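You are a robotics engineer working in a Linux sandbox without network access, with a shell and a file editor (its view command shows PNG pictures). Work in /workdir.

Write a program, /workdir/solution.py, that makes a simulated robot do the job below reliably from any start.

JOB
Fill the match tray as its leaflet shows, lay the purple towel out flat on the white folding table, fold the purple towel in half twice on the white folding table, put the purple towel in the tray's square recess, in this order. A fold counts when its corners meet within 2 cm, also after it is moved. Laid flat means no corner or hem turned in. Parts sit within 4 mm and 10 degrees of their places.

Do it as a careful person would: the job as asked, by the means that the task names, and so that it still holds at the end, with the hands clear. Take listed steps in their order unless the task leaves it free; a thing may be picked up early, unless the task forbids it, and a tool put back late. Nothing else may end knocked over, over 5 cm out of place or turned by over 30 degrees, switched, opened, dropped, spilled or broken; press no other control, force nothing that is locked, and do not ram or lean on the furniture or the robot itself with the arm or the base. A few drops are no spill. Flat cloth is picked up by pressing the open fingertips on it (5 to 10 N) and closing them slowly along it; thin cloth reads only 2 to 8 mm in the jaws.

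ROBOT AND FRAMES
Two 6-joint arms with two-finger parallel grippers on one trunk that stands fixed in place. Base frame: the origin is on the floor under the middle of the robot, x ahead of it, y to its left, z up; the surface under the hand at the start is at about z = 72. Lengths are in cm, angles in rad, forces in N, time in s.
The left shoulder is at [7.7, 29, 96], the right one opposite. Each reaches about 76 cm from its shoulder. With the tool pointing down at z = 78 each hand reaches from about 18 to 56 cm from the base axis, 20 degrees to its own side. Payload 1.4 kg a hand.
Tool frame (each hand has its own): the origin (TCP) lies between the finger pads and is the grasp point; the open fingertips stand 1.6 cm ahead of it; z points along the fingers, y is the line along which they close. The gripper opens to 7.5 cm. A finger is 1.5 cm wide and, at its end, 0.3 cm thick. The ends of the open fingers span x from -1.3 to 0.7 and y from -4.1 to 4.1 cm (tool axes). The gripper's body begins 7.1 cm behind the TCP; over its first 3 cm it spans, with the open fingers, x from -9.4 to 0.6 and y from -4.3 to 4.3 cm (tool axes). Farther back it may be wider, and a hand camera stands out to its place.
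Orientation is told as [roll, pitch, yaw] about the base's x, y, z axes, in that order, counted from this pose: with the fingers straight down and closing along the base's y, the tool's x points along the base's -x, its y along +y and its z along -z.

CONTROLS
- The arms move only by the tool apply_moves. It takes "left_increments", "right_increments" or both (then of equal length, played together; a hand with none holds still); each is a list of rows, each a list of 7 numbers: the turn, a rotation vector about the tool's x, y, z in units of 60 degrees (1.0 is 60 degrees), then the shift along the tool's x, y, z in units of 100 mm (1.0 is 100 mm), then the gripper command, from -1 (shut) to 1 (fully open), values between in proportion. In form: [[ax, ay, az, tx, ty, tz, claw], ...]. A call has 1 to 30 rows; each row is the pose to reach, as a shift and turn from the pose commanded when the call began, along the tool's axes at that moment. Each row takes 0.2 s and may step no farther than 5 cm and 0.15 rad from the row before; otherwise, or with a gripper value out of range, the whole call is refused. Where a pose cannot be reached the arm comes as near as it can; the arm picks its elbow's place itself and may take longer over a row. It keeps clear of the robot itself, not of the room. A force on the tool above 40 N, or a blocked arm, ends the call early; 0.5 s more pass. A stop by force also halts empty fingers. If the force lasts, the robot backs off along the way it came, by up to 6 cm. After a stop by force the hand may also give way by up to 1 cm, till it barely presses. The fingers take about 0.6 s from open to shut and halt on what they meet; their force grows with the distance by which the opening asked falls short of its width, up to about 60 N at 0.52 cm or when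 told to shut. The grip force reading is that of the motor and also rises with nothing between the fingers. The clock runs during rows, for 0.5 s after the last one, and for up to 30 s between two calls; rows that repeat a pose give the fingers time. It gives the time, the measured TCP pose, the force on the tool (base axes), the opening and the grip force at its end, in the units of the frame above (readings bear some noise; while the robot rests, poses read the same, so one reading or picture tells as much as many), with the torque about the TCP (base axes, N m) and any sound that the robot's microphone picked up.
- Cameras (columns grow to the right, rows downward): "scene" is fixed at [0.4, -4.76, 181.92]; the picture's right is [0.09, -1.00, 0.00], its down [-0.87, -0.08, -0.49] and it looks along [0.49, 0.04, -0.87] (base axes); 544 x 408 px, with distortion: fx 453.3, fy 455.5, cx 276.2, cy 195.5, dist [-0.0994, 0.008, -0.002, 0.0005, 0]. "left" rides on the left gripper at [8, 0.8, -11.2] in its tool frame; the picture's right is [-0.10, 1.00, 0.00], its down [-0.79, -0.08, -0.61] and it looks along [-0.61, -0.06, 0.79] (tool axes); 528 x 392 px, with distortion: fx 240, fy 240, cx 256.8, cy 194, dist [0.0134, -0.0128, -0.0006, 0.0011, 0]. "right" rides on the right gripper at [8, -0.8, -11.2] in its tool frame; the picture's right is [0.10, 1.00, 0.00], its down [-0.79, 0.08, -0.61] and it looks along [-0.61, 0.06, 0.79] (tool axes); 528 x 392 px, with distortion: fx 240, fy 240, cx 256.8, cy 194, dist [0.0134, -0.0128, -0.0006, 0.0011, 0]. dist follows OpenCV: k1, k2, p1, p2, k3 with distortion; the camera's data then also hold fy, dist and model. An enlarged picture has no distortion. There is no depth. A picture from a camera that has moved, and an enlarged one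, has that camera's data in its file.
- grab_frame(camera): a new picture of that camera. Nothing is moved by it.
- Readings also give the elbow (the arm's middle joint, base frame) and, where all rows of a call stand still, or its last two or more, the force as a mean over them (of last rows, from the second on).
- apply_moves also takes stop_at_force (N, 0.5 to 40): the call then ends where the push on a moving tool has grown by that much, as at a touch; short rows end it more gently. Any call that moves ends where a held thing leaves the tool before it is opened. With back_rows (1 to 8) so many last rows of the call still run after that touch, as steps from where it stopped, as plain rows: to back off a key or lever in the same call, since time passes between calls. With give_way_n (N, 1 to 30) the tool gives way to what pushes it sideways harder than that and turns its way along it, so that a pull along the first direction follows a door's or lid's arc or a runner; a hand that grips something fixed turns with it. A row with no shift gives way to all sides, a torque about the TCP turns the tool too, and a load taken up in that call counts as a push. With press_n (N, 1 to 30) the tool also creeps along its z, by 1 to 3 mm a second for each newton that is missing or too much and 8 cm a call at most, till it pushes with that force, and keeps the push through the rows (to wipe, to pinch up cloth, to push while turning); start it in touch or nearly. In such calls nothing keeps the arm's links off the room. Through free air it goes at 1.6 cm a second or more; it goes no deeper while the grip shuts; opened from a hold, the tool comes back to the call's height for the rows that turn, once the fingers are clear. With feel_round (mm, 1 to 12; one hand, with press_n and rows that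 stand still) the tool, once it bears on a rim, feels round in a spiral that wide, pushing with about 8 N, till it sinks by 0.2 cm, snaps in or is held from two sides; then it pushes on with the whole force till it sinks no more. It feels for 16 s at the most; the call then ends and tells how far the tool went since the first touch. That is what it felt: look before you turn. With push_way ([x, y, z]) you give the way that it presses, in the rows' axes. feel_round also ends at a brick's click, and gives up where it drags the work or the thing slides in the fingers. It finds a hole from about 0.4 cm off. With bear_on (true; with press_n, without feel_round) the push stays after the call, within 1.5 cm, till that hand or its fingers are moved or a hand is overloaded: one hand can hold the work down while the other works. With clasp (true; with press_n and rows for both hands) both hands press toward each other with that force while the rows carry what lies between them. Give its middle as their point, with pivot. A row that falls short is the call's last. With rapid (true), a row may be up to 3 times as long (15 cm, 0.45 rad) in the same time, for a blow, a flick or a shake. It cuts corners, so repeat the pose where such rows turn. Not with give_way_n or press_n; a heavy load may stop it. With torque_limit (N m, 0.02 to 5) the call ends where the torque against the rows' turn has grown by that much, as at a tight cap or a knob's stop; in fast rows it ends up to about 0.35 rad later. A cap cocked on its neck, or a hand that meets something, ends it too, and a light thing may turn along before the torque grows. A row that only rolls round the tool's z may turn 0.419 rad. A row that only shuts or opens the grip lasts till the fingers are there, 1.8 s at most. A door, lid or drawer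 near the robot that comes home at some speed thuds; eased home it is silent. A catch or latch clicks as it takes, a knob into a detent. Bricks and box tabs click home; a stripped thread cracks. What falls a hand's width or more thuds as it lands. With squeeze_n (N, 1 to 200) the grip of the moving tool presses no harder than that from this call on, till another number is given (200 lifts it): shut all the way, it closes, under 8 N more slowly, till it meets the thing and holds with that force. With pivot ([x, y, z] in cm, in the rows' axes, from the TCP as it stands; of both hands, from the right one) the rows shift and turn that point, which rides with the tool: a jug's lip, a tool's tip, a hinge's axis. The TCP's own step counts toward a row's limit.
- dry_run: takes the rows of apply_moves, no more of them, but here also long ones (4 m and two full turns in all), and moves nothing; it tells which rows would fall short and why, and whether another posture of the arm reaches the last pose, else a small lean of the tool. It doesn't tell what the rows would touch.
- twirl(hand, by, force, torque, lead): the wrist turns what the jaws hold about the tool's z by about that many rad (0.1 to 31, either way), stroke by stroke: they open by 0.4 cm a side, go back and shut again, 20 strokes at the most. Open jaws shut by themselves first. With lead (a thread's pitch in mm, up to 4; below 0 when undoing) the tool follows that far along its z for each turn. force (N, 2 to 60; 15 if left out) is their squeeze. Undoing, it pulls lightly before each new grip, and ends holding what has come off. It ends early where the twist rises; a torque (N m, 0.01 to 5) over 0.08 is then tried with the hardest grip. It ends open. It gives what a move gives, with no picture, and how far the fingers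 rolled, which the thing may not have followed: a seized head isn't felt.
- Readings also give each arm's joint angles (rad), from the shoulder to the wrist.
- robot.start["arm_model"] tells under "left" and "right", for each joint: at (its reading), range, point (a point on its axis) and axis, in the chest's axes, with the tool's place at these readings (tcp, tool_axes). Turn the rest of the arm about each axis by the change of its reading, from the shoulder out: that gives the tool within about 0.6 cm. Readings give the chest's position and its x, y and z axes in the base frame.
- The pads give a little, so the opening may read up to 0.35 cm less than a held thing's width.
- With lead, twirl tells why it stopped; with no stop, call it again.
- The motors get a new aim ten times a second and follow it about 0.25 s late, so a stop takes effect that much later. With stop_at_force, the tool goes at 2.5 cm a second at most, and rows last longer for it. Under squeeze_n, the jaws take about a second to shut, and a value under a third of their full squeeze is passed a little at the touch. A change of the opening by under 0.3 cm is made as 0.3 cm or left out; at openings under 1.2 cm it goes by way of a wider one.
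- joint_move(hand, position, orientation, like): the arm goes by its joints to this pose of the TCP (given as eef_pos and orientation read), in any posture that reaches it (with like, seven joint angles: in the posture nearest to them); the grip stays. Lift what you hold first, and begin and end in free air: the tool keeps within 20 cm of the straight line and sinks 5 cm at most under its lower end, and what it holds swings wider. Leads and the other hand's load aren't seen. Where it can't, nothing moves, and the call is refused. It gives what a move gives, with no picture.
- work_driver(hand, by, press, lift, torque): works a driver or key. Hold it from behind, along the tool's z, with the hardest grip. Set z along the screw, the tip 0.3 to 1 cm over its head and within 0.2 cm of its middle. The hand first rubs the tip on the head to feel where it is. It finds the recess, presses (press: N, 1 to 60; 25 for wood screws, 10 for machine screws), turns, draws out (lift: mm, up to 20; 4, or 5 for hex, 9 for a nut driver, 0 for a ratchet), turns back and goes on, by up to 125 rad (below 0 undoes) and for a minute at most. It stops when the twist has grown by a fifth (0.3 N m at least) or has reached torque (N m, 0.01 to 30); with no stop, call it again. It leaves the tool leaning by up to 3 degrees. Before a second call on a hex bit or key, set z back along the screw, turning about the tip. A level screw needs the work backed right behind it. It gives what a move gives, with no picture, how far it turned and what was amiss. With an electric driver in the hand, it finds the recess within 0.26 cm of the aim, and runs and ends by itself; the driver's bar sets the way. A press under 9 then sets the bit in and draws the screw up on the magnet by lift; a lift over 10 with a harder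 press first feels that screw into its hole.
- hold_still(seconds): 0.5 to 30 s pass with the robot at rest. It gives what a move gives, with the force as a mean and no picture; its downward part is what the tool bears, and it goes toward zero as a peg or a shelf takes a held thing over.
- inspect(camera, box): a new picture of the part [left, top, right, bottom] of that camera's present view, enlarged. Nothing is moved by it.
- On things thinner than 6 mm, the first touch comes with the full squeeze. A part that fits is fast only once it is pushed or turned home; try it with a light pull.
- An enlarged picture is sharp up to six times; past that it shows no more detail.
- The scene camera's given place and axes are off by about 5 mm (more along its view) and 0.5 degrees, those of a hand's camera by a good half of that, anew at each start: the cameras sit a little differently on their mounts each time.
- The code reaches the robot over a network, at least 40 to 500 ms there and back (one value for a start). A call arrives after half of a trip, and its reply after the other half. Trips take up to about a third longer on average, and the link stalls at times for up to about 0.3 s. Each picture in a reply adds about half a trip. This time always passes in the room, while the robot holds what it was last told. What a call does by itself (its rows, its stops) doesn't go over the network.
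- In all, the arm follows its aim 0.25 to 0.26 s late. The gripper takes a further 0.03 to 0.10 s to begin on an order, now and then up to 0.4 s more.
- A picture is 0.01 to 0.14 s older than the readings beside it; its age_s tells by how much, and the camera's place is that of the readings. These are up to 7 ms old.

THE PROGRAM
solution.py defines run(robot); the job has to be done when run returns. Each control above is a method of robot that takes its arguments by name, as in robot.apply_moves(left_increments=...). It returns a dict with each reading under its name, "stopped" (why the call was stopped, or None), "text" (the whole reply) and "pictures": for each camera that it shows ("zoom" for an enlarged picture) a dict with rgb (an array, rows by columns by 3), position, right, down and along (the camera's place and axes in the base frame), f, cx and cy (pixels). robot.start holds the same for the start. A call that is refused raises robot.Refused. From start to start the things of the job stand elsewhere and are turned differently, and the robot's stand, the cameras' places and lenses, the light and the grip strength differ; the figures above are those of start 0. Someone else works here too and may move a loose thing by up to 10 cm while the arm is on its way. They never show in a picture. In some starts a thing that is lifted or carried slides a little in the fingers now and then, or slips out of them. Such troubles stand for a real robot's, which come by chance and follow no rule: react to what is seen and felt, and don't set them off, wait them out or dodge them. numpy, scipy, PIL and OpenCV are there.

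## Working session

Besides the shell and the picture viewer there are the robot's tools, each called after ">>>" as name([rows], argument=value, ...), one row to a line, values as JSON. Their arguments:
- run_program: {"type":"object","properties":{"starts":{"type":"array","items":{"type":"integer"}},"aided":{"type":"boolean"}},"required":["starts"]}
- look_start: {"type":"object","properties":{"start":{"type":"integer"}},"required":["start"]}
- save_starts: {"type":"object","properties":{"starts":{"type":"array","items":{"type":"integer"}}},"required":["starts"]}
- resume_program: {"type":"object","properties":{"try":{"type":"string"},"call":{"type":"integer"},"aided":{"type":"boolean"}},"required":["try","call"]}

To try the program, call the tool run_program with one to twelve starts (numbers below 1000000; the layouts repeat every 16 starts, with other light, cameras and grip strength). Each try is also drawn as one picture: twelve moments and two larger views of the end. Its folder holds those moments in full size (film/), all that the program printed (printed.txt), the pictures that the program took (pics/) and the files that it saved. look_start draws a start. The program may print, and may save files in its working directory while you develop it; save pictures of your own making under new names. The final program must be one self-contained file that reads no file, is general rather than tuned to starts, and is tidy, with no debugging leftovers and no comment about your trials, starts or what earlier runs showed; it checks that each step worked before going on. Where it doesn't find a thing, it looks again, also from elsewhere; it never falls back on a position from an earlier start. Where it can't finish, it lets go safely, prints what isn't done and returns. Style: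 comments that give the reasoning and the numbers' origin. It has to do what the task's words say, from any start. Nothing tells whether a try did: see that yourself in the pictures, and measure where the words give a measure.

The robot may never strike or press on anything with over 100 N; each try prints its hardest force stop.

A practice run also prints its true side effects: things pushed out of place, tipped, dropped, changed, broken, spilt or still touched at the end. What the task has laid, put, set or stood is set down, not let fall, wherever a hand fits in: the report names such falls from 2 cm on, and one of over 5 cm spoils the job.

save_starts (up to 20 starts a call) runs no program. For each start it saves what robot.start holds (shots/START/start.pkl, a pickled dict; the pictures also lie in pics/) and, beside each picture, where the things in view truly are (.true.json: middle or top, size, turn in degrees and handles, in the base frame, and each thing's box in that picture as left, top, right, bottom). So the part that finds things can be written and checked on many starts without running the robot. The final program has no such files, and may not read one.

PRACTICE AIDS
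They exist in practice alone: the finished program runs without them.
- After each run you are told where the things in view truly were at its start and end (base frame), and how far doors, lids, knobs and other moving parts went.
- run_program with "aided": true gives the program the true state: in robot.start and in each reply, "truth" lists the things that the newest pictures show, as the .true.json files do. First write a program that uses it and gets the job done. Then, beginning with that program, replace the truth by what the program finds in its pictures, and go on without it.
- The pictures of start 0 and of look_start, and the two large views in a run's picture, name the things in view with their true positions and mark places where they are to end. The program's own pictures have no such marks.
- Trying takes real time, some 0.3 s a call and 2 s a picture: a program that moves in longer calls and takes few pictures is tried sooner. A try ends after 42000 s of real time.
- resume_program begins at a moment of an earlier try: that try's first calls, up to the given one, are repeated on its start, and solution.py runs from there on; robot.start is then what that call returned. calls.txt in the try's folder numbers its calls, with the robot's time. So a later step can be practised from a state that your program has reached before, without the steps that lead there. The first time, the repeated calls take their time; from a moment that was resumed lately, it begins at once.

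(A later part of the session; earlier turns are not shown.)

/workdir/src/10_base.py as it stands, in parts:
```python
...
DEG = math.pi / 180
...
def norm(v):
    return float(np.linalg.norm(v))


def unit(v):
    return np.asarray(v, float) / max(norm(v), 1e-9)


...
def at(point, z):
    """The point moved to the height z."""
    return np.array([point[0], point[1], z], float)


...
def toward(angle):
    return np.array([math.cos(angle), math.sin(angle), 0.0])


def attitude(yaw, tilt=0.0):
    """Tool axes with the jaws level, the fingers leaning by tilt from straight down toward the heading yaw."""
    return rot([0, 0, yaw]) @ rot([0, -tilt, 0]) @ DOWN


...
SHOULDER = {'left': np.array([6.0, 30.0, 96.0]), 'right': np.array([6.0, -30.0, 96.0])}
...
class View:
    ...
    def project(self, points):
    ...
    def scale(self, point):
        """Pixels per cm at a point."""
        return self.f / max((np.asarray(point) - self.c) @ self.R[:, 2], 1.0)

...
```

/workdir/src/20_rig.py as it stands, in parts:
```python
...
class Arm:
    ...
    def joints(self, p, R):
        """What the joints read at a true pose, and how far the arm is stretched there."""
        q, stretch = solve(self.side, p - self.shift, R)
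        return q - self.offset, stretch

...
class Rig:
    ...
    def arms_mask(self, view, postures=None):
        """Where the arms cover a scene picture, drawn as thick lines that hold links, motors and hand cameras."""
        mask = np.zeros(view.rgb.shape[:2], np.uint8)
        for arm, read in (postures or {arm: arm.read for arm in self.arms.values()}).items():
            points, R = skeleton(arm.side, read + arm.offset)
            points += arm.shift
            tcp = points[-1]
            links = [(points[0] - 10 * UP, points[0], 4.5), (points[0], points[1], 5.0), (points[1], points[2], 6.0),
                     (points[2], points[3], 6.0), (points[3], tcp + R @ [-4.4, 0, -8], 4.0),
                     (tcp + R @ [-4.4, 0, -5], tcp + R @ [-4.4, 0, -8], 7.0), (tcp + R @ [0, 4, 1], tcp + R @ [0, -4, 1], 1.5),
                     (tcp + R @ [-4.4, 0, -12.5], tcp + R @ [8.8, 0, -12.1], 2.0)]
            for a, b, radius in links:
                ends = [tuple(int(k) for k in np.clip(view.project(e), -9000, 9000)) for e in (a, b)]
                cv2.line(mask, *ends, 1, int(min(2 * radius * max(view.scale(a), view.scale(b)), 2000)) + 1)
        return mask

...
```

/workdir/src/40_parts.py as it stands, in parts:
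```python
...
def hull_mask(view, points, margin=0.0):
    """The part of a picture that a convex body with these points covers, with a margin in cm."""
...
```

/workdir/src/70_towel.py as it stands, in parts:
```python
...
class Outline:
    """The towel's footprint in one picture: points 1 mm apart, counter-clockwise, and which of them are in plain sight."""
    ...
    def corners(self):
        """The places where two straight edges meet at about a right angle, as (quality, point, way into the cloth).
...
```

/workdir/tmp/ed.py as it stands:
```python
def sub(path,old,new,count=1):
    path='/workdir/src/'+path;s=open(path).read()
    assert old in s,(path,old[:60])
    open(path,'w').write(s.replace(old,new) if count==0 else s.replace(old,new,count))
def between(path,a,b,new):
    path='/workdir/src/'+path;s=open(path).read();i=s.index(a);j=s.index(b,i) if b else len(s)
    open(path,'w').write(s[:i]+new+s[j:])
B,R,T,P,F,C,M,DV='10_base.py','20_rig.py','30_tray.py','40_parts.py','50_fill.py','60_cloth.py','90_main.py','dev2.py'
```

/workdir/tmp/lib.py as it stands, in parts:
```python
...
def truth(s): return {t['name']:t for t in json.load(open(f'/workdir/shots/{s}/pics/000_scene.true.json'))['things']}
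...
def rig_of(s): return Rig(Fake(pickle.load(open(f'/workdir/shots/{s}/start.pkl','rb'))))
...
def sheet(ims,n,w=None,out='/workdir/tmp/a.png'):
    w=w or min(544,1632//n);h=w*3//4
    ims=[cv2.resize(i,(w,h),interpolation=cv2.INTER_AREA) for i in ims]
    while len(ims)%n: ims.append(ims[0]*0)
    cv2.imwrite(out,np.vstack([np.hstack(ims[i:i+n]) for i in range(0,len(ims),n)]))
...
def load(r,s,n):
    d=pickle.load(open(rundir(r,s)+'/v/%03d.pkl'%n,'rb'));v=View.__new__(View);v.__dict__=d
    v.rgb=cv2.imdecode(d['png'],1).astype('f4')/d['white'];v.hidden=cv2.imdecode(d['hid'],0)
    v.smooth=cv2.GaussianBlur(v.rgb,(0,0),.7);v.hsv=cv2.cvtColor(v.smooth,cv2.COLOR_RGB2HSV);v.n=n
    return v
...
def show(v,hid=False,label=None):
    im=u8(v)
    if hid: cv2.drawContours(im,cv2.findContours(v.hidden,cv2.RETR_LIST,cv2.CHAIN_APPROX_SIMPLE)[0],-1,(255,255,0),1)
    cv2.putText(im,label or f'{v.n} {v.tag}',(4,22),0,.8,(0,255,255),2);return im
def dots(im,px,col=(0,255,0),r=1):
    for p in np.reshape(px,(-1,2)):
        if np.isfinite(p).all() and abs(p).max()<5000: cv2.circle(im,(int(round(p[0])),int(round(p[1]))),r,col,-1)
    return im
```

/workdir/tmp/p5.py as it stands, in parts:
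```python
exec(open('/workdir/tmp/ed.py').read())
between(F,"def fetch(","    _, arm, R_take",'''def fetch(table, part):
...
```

View /workdir/tmp/a.png

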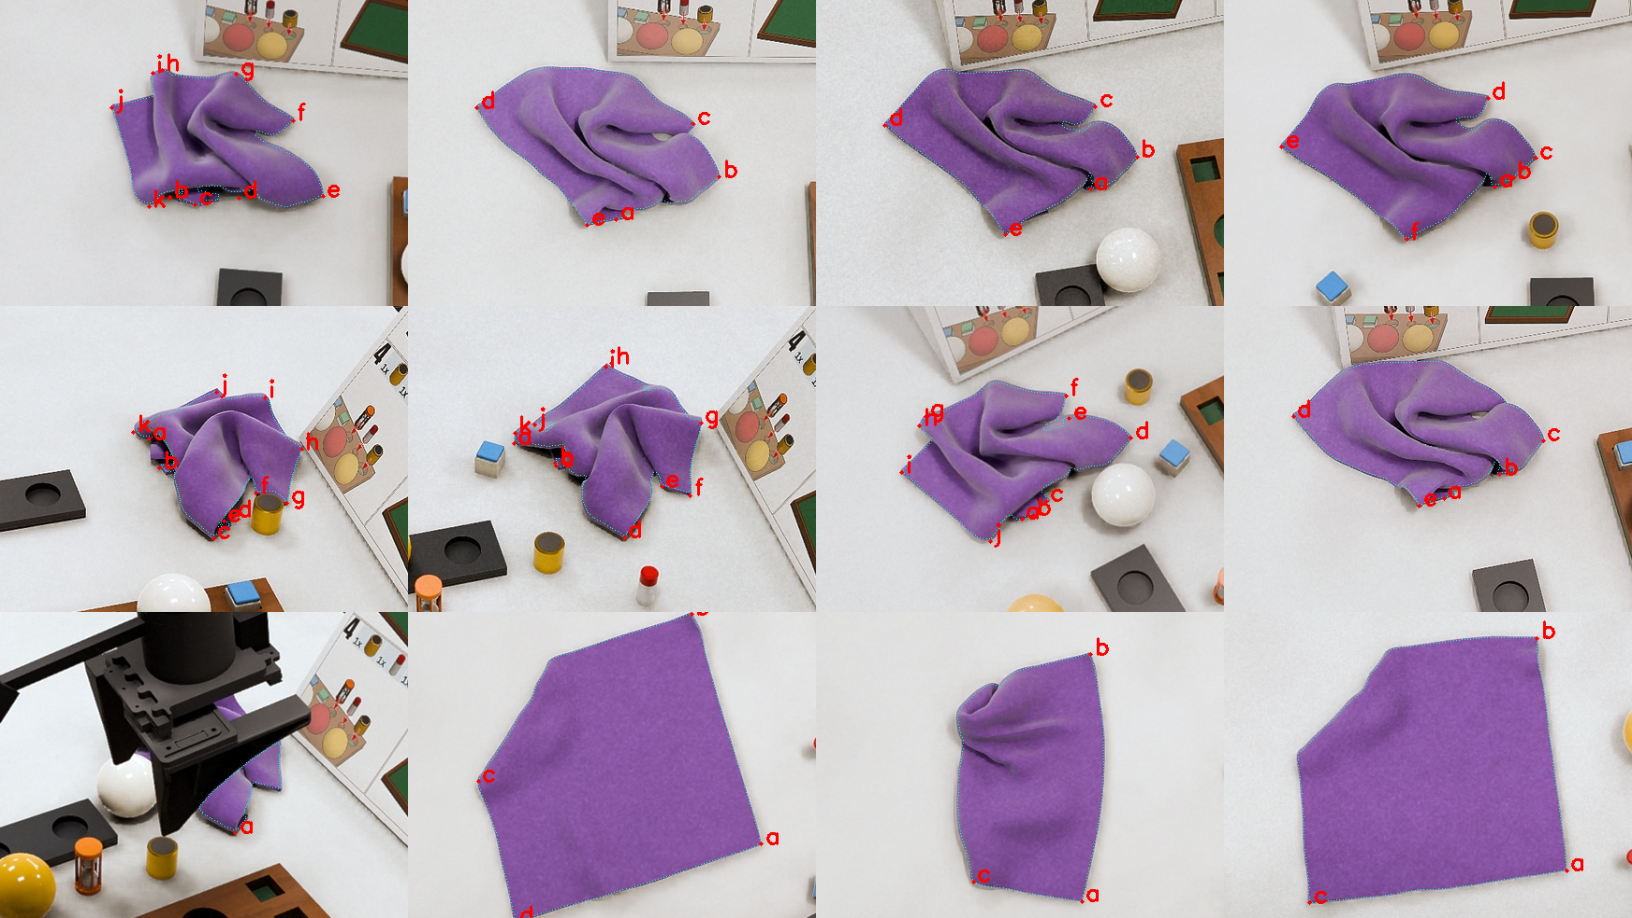

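```bash
cd /workdir; cat > tmp/k2.py <<'E'
exec(open('/workdir/tmp/lib.py').read())
ims=[]
for s,n in (0,202),(3,197),(4,17),(7,27),(9,168),(11,25),(12,17),(14,161),(21,17):
    print('start',s)
    for k in (0,-6,-5,-4,-3,-2,-1):
        v=load(10,s,n+k);t=v.truth['purple towel'];o=np.array(t['own_corners'])
        O=Outline(v,np.array(t['centre']),24);line='  %s:'%v.cam[0]
        for c in O.corners():
            q=math.exp(-(c[0]/18)**2-(c[1]/.25)**2-(c[2]/.06)**2)
            d=np.linalg.norm(o[:,:2]-c[3][:2],axis=1)
            if q>.1: line+=' %.2f@%d(%.1f,%.1f)'%(q,d.argmin()+1,*(c[3]-o[d.argmin()])[:2])
        print(line,end=' |')
        if s in(3,11,14) and k in(-6,-3,-2,-1):
            im=show(v,label=f'{s}/{n+k}');dots(im,v.project(o),(0,255,0),3);ims.append(im)
    print()
sheet(ims,4)
E
python3 tmp/k2.py
```

```text
start 0
  s: 0.44@2(-2.7,-3.0) 0.55@3(-0.5,-1.4) 0.71@4(0.0,-1.4) |  l: 0.23@3(-0.8,-1.1) 0.79@4(0.1,-1.4) 0.10@1(-1.3,5.9) |  l: 0.79@4(0.2,-1.4) |  l: 0.32@4(0.3,-1.4) |  r: 0.50@3(-0.5,-0.6) 0.16@3(5.3,5.6) 0.43@4(0.4,-0.3) 0.15@4(-7.8,-3.3) |  r: 0.11@3(-2.2,1.1) |  r: 0.51@1(-1.3,2.0) 0.56@3(-0.5,-0.9) 0.23@4(6.1,-2.8) 0.19@4(0.5,-0.3) |
start 3
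  s: 0.12@2(-1.0,-2.7) 0.80@4(0.1,-0.1) 0.16@1(-0.5,3.5) |  l: 0.55@4(-0.1,0.2) |  l: 0.12@3(-1.3,-1.7) |  l: 0.57@4(-0.0,0.2) 0.82@1(1.7,5.5) 0.51@1(1.1,5.4) |  r: 0.14@2(-0.6,-2.2) 0.14@4(4.9,-4.4) 0.28@4(1.0,1.1) |  r: 0.39@1(0.8,0.4) |  r: 0.29@3(0.9,0.4) |
start 4
  s: 0.49@3(0.2,-1.0) 0.69@4(0.7,-1.0) 0.68@1(-1.0,3.9) |  l: 0.70@4(0.7,-0.9) 0.16@1(-1.3,3.7) |  l: 0.18@1(-1.7,3.1) |  l: 0.50@4(1.4,-0.8) 0.26@1(-0.5,4.3) |  r: 0.26@3(0.3,-0.4) 0.39@4(0.9,-0.2) 0.60@1(-1.2,5.3) |  r: 0.60@4(1.0,-0.3) |  r: 0.33@1(-1.6,5.9) 0.47@3(0.4,-0.5) 0.24@4(1.1,0.0) |
start 7
  s: 0.19@2(-1.1,-1.7) 0.50@3(0.1,0.6) 0.75@4(0.1,0.6) 0.43@1(-2.4,4.8) |  l: 0.78@4(-0.6,1.0) |  l: 0.34@1(-3.2,5.3) |  l: 0.11@3(-1.0,1.3) 0.41@4(-0.6,0.8) |  r: 0.29@2(-1.3,-1.1) 0.42@3(0.2,1.3) 0.21@1(-2.9,6.4) |  r: 0.17@3(0.0,1.1) 0.37@4(0.5,1.8) |  r: 0.36@3(0.3,1.1) 0.36@4(0.4,2.1) |
start 9
  s: 0.57@2(-1.5,-1.5) 0.19@3(-1.5,1.9) 0.30@4(5.7,-2.5) 0.54@4(1.0,-0.3) |  l: 0.22@3(-0.1,-0.1) 0.28@3(4.0,5.9) 0.64@4(0.7,-0.5) |  l: 0.11@3(5.4,5.3) |  l: 0.49@4(0.6,-0.4) |  r: 0.42@2(-1.4,-2.0) 0.57@3(0.9,-0.1) 0.41@4(1.4,0.3) |  r: 0.17@3(-0.7,1.3) 0.49@4(1.9,0.2) |  r: 0.57@3(1.0,-0.2) 0.27@4(1.5,0.5) 0.36@1(-0.1,2.6) |
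start 11
  s: 0.71@2(-1.4,-1.3) 0.12@3(0.5,1.0) 0.23@3(5.5,10.4) 0.56@4(0.3,1.1) |  l: 0.22@3(-0.4,1.2) 0.61@4(-0.1,1.0) |  l: 0.29@3(-0.1,1.5) |  l: 0.19@1(0.2,0.9) 0.27@2(-1.5,-2.5) 0.41@3(-0.1,1.0) 0.39@4(0.1,0.9) |  r: 0.50@2(-1.1,-1.6) 0.31@3(0.7,1.6) 0.26@3(8.1,10.1) 0.10@4(5.8,-3.1) 0.30@4(0.8,2.1) 0.11@1(-2.9,6.3) |  r: 0.12@2(-0.2,-2.4) 0.62@4(4.4,-3.0) 0.23@4(1.6,2.1) |  r: 0.25@3(0.9,1.6) 0.18@4(10.1,-7.1) |
start 12
  s: 0.52@2(-2.2,-1.7) 0.38@3(0.0,0.1) 0.19@4(4.1,-3.9) 0.76@4(0.2,-0.0) 0.11@1(-1.0,7.2) |  l: 0.11@3(3.6,6.2) 0.64@4(4.0,-6.7) 0.80@4(0.0,0.0) 0.10@1(-1.1,7.1) |  l: |  l: 0.76@2(-0.6,-2.6) 0.30@4(0.1,0.0) |  r: 0.51@2(-1.9,-1.3) 0.50@3(0.4,0.6) 0.61@4(0.7,0.7) |  r: 0.17@2(-1.8,-1.9) 0.34@3(0.2,0.5) 0.11@3(5.4,6.3) 0.62@4(0.7,0.6) |  r: 0.65@3(0.4,0.4) 0.17@4(6.3,-1.9) 0.62@4(0.7,0.7) 0.39@1(0.2,8.0) |
start 14
  s: 0.86@4(2.4,-1.4) 0.28@1(1.9,2.4) |  l: 0.54@4(1.1,-3.4) 0.21@1(0.3,1.4) |  l: 0.44@4(5.3,-11.8) 0.18@4(4.9,-10.8) 0.54@4(1.5,-3.3) 0.71@1(0.8,1.5) |  l: 0.18@1(-0.0,-2.3) 0.11@4(1.9,-9.4) 0.18@4(0.6,-3.7) 0.14@1(0.2,1.4) |  r: 0.12@3(8.2,2.3) 0.33@4(2.2,-2.9) |  r: 0.22@4(6.6,-10.0) 0.19@1(1.3,1.5) |  r: 0.11@3(8.7,2.9) 0.20@4(2.7,-2.5) 0.14@1(3.4,4.6) 0.20@1(0.5,3.6) |
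start 21
  s: 0.51@2(-1.8,-1.2) 0.42@3(0.4,0.9) 0.18@4(4.2,-2.8) 0.78@4(0.3,0.8) |  l: 0.10@2(-1.9,-1.6) 0.84@4(-0.1,0.9) |  l: |  l: 0.48@4(0.1,1.0) |  r: 0.73@1(0.5,1.4) 0.63@2(-1.6,-0.7) 0.58@3(0.7,1.5) 0.51@4(0.6,1.7) |  r: 0.42@1(0.5,1.2) 0.24@2(-1.4,-1.3) 0.23@3(0.6,1.3) 0.55@4(0.7,1.6) |  r: 0.51@1(0.4,1.3) 0.48@3(0.8,1.3) 0.49@4(0.7,1.9) |
```

View /workdir/tmp/a.png

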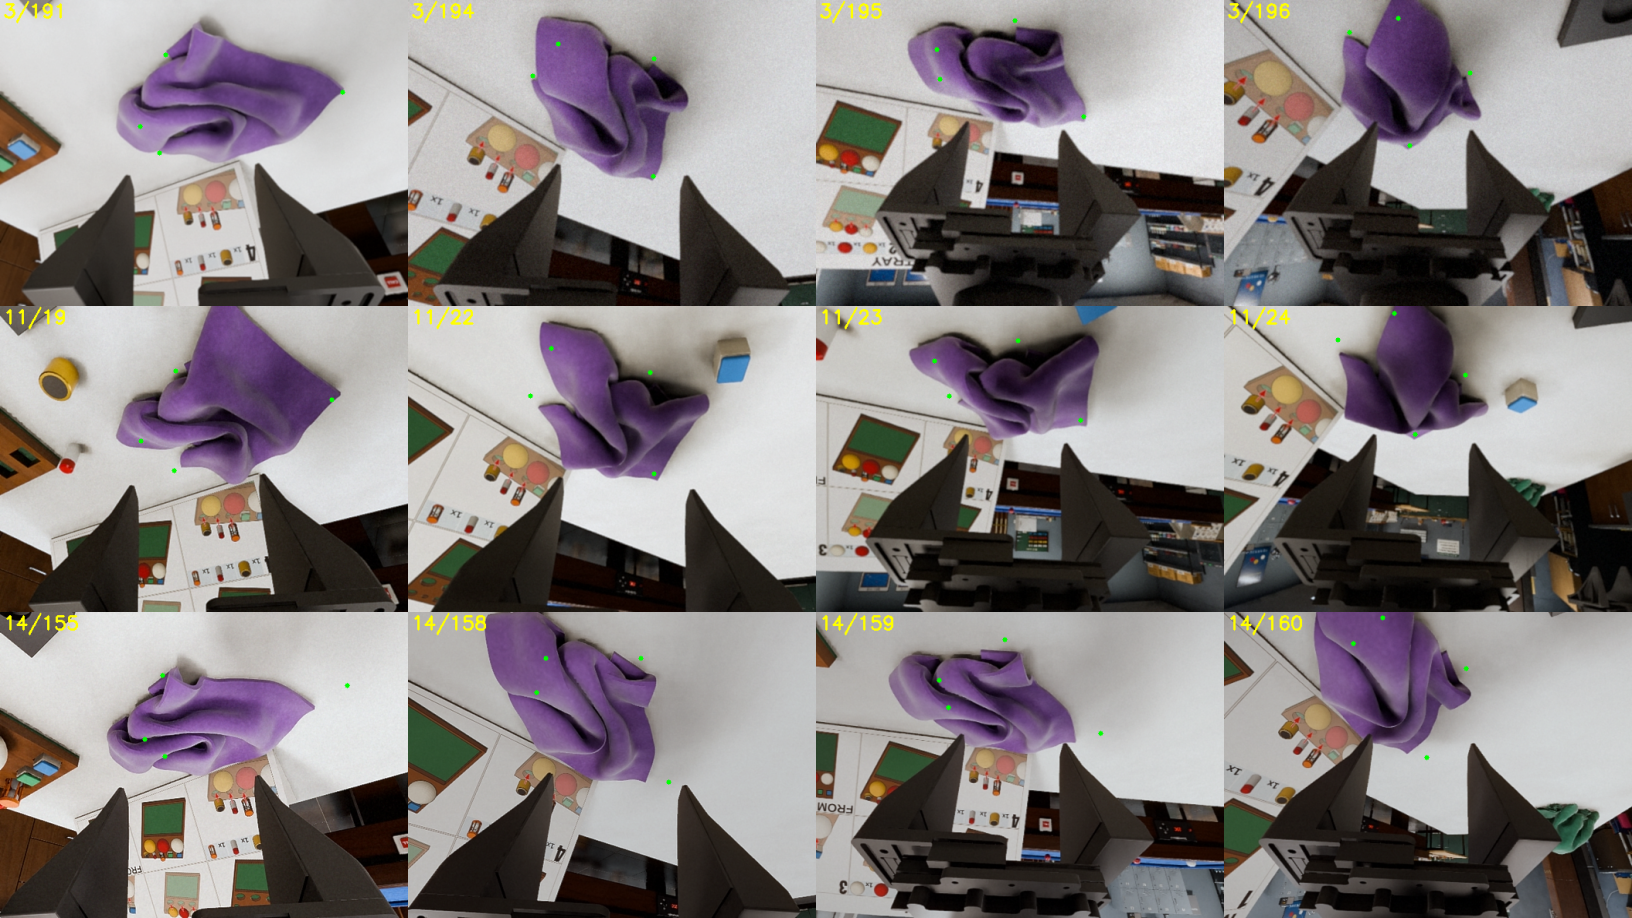

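```bash
cd /workdir; cat > tmp/p6.py <<'E'
exec(open('/workdir/tmp/ed.py').read())
sub(R,'''                ends = [tuple(int(k) for k in np.clip(view.project(e), -9000, 9000)) for e in (a, b)]
                cv2.line(mask, *ends, 1, int(min(2 * radius * max(view.scale(a), view.scale(b)), 2000)) + 1)
''','''                beads = np.linspace(a, b, 2 + int(2 * norm(b - a) / radius))
                for bead, pixel in zip(beads, np.clip(view.project(beads), -9000, 9000).astype(int).tolist()):
                    if unit(bead - view.c) @ view.R[:, 2] > 0.4:
                        cv2.circle(mask, pixel, int(min(radius * view.scale(bead), 2000)) + 1, 1, -1)
''')
sub(R,"drawn as thick lines that hold","drawn as rows of balls that hold")
E
python3 tmp/p6.py; python3 - <<'E'
exec(open('/workdir/tmp/lib.py').read())
ims=[]
for s in 2,5,8,9,11,0,12:
    rg=rig_of(s);print(s,rg.scene.c,rg.scene.R[:,2],end=' ')
    c=at(truth(s)['purple towel']['centre'],72);site=np.array([38,truth(s)['wooden match tray']['centre'][1]+44,72])
    for tgt in c,site:
      ground=hull_mask(rg.scene,np.array([tgt+[i,j,0] for i in(-15,15) for j in(-15,15)]))
      for arm in rg.arms.values():
        sg=1 if arm.side=='left' else -1
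        print([round(float((ground&rg.arms_mask(rg.scene,{arm:arm.joints(at(SHOULDER[arm.side]+26*toward(y*sg*DEG),97.),attitude(y*sg*DEG,10*DEG))[0]})).sum()/ground.sum()),2) for y in(70,40,5)],end='')
    print()
for s,n in (5,17),(5,1),(21,17),(9,1),(11,1),(21,0):
    v=load(10,s,n);rg=rig_of(s%16)
    for k,a in rg.arms.items(): a.read=v.arms[k]['read']
    v.hidden=rg.arms_mask(v);ims.append(show(v,True,f'{s}/{n}'))
sheet(ims,3)
E
```

```text
2 [ 74.64 -34.89 166.52] [-0.31  0.55 -0.78] [0.0, 0.0, 0.0][0.0, 0.0, 0.0][0.0, 0.0, 0.04][0.0, 0.0, 0.0]
5 [ -0.16 -83.02 146.9 ] [ 0.35  0.7  -0.62] [0.0, 0.0, 0.0][0.7, 0.9, 0.45][0.0, 0.0, 0.0][1.0, 0.46, 0.31]
8 [ -2.85 -77.5  151.53] [ 0.35  0.66 -0.66] [0.0, 0.0, 0.0][0.86, 0.88, 0.64][0.0, 0.0, 0.0][1.0, 0.64, 0.36]
9 [ 19.57 -83.64 148.65] [ 0.19  0.75 -0.63] [0.0, 0.0, 0.0][0.0, 0.26, 0.4][0.0, 0.0, 0.0][0.01, 0.98, 0.76]
11 [ 17.41 -64.79 158.66] [ 0.17  0.67 -0.72] [0.0, 0.0, 0.0][0.0, 0.0, 0.88][0.0, 0.0, 0.0][0.0, 0.02, 0.86]
0 [  0.4   -4.76 181.92] [ 0.49  0.04 -0.87] [0.0, 0.0, 0.0][0.0, 0.0, 0.0][0.0, 0.0, 0.0][0.0, 0.0, 0.0]
12 [  5.29   8.21 183.91] [ 0.33 -0.18 -0.93] [0.0, 0.0, 0.0][0.0, 0.0, 0.0][0.0, 0.0, 0.0][0.0, 0.0, 0.0]
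```

View /workdir/tmp/a.png

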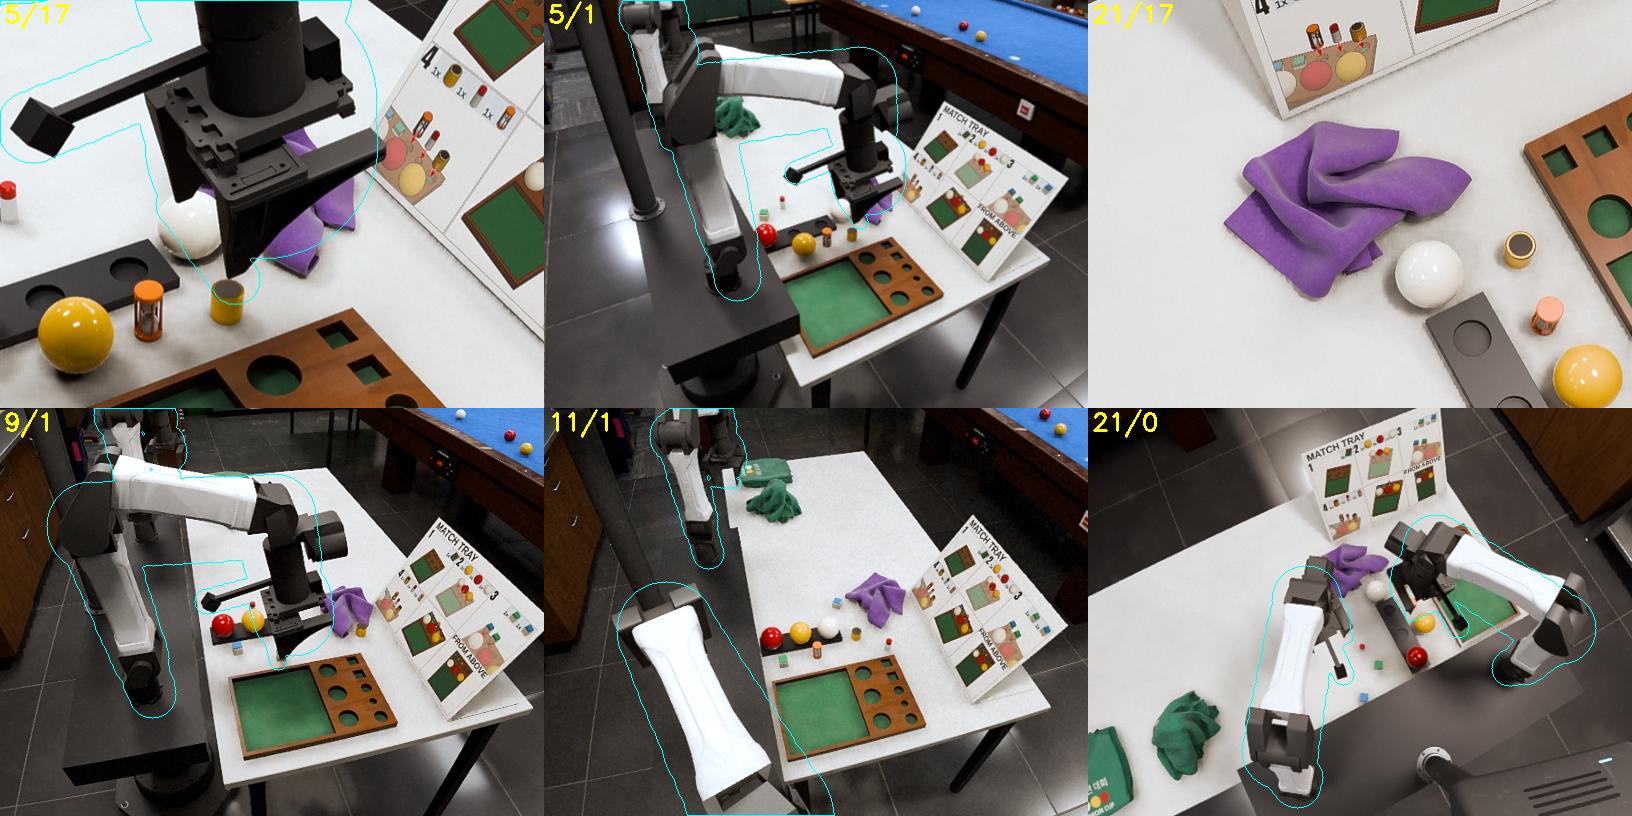

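```bash
cd /workdir && wc -l src/*.py && cat build.sh
```

```text
  224 src/10_base.py
  310 src/20_rig.py
  350 src/30_tray.py
  192 src/40_parts.py
  482 src/50_fill.py
   91 src/60_cloth.py
   54 src/70_towel.py
  111 src/base.py
   46 src/dev.py
   86 src/dev2.py
 1946 total
#!/bin/bash
# usage: build.sh files...
cat "$@" > /workdir/solution.py
```

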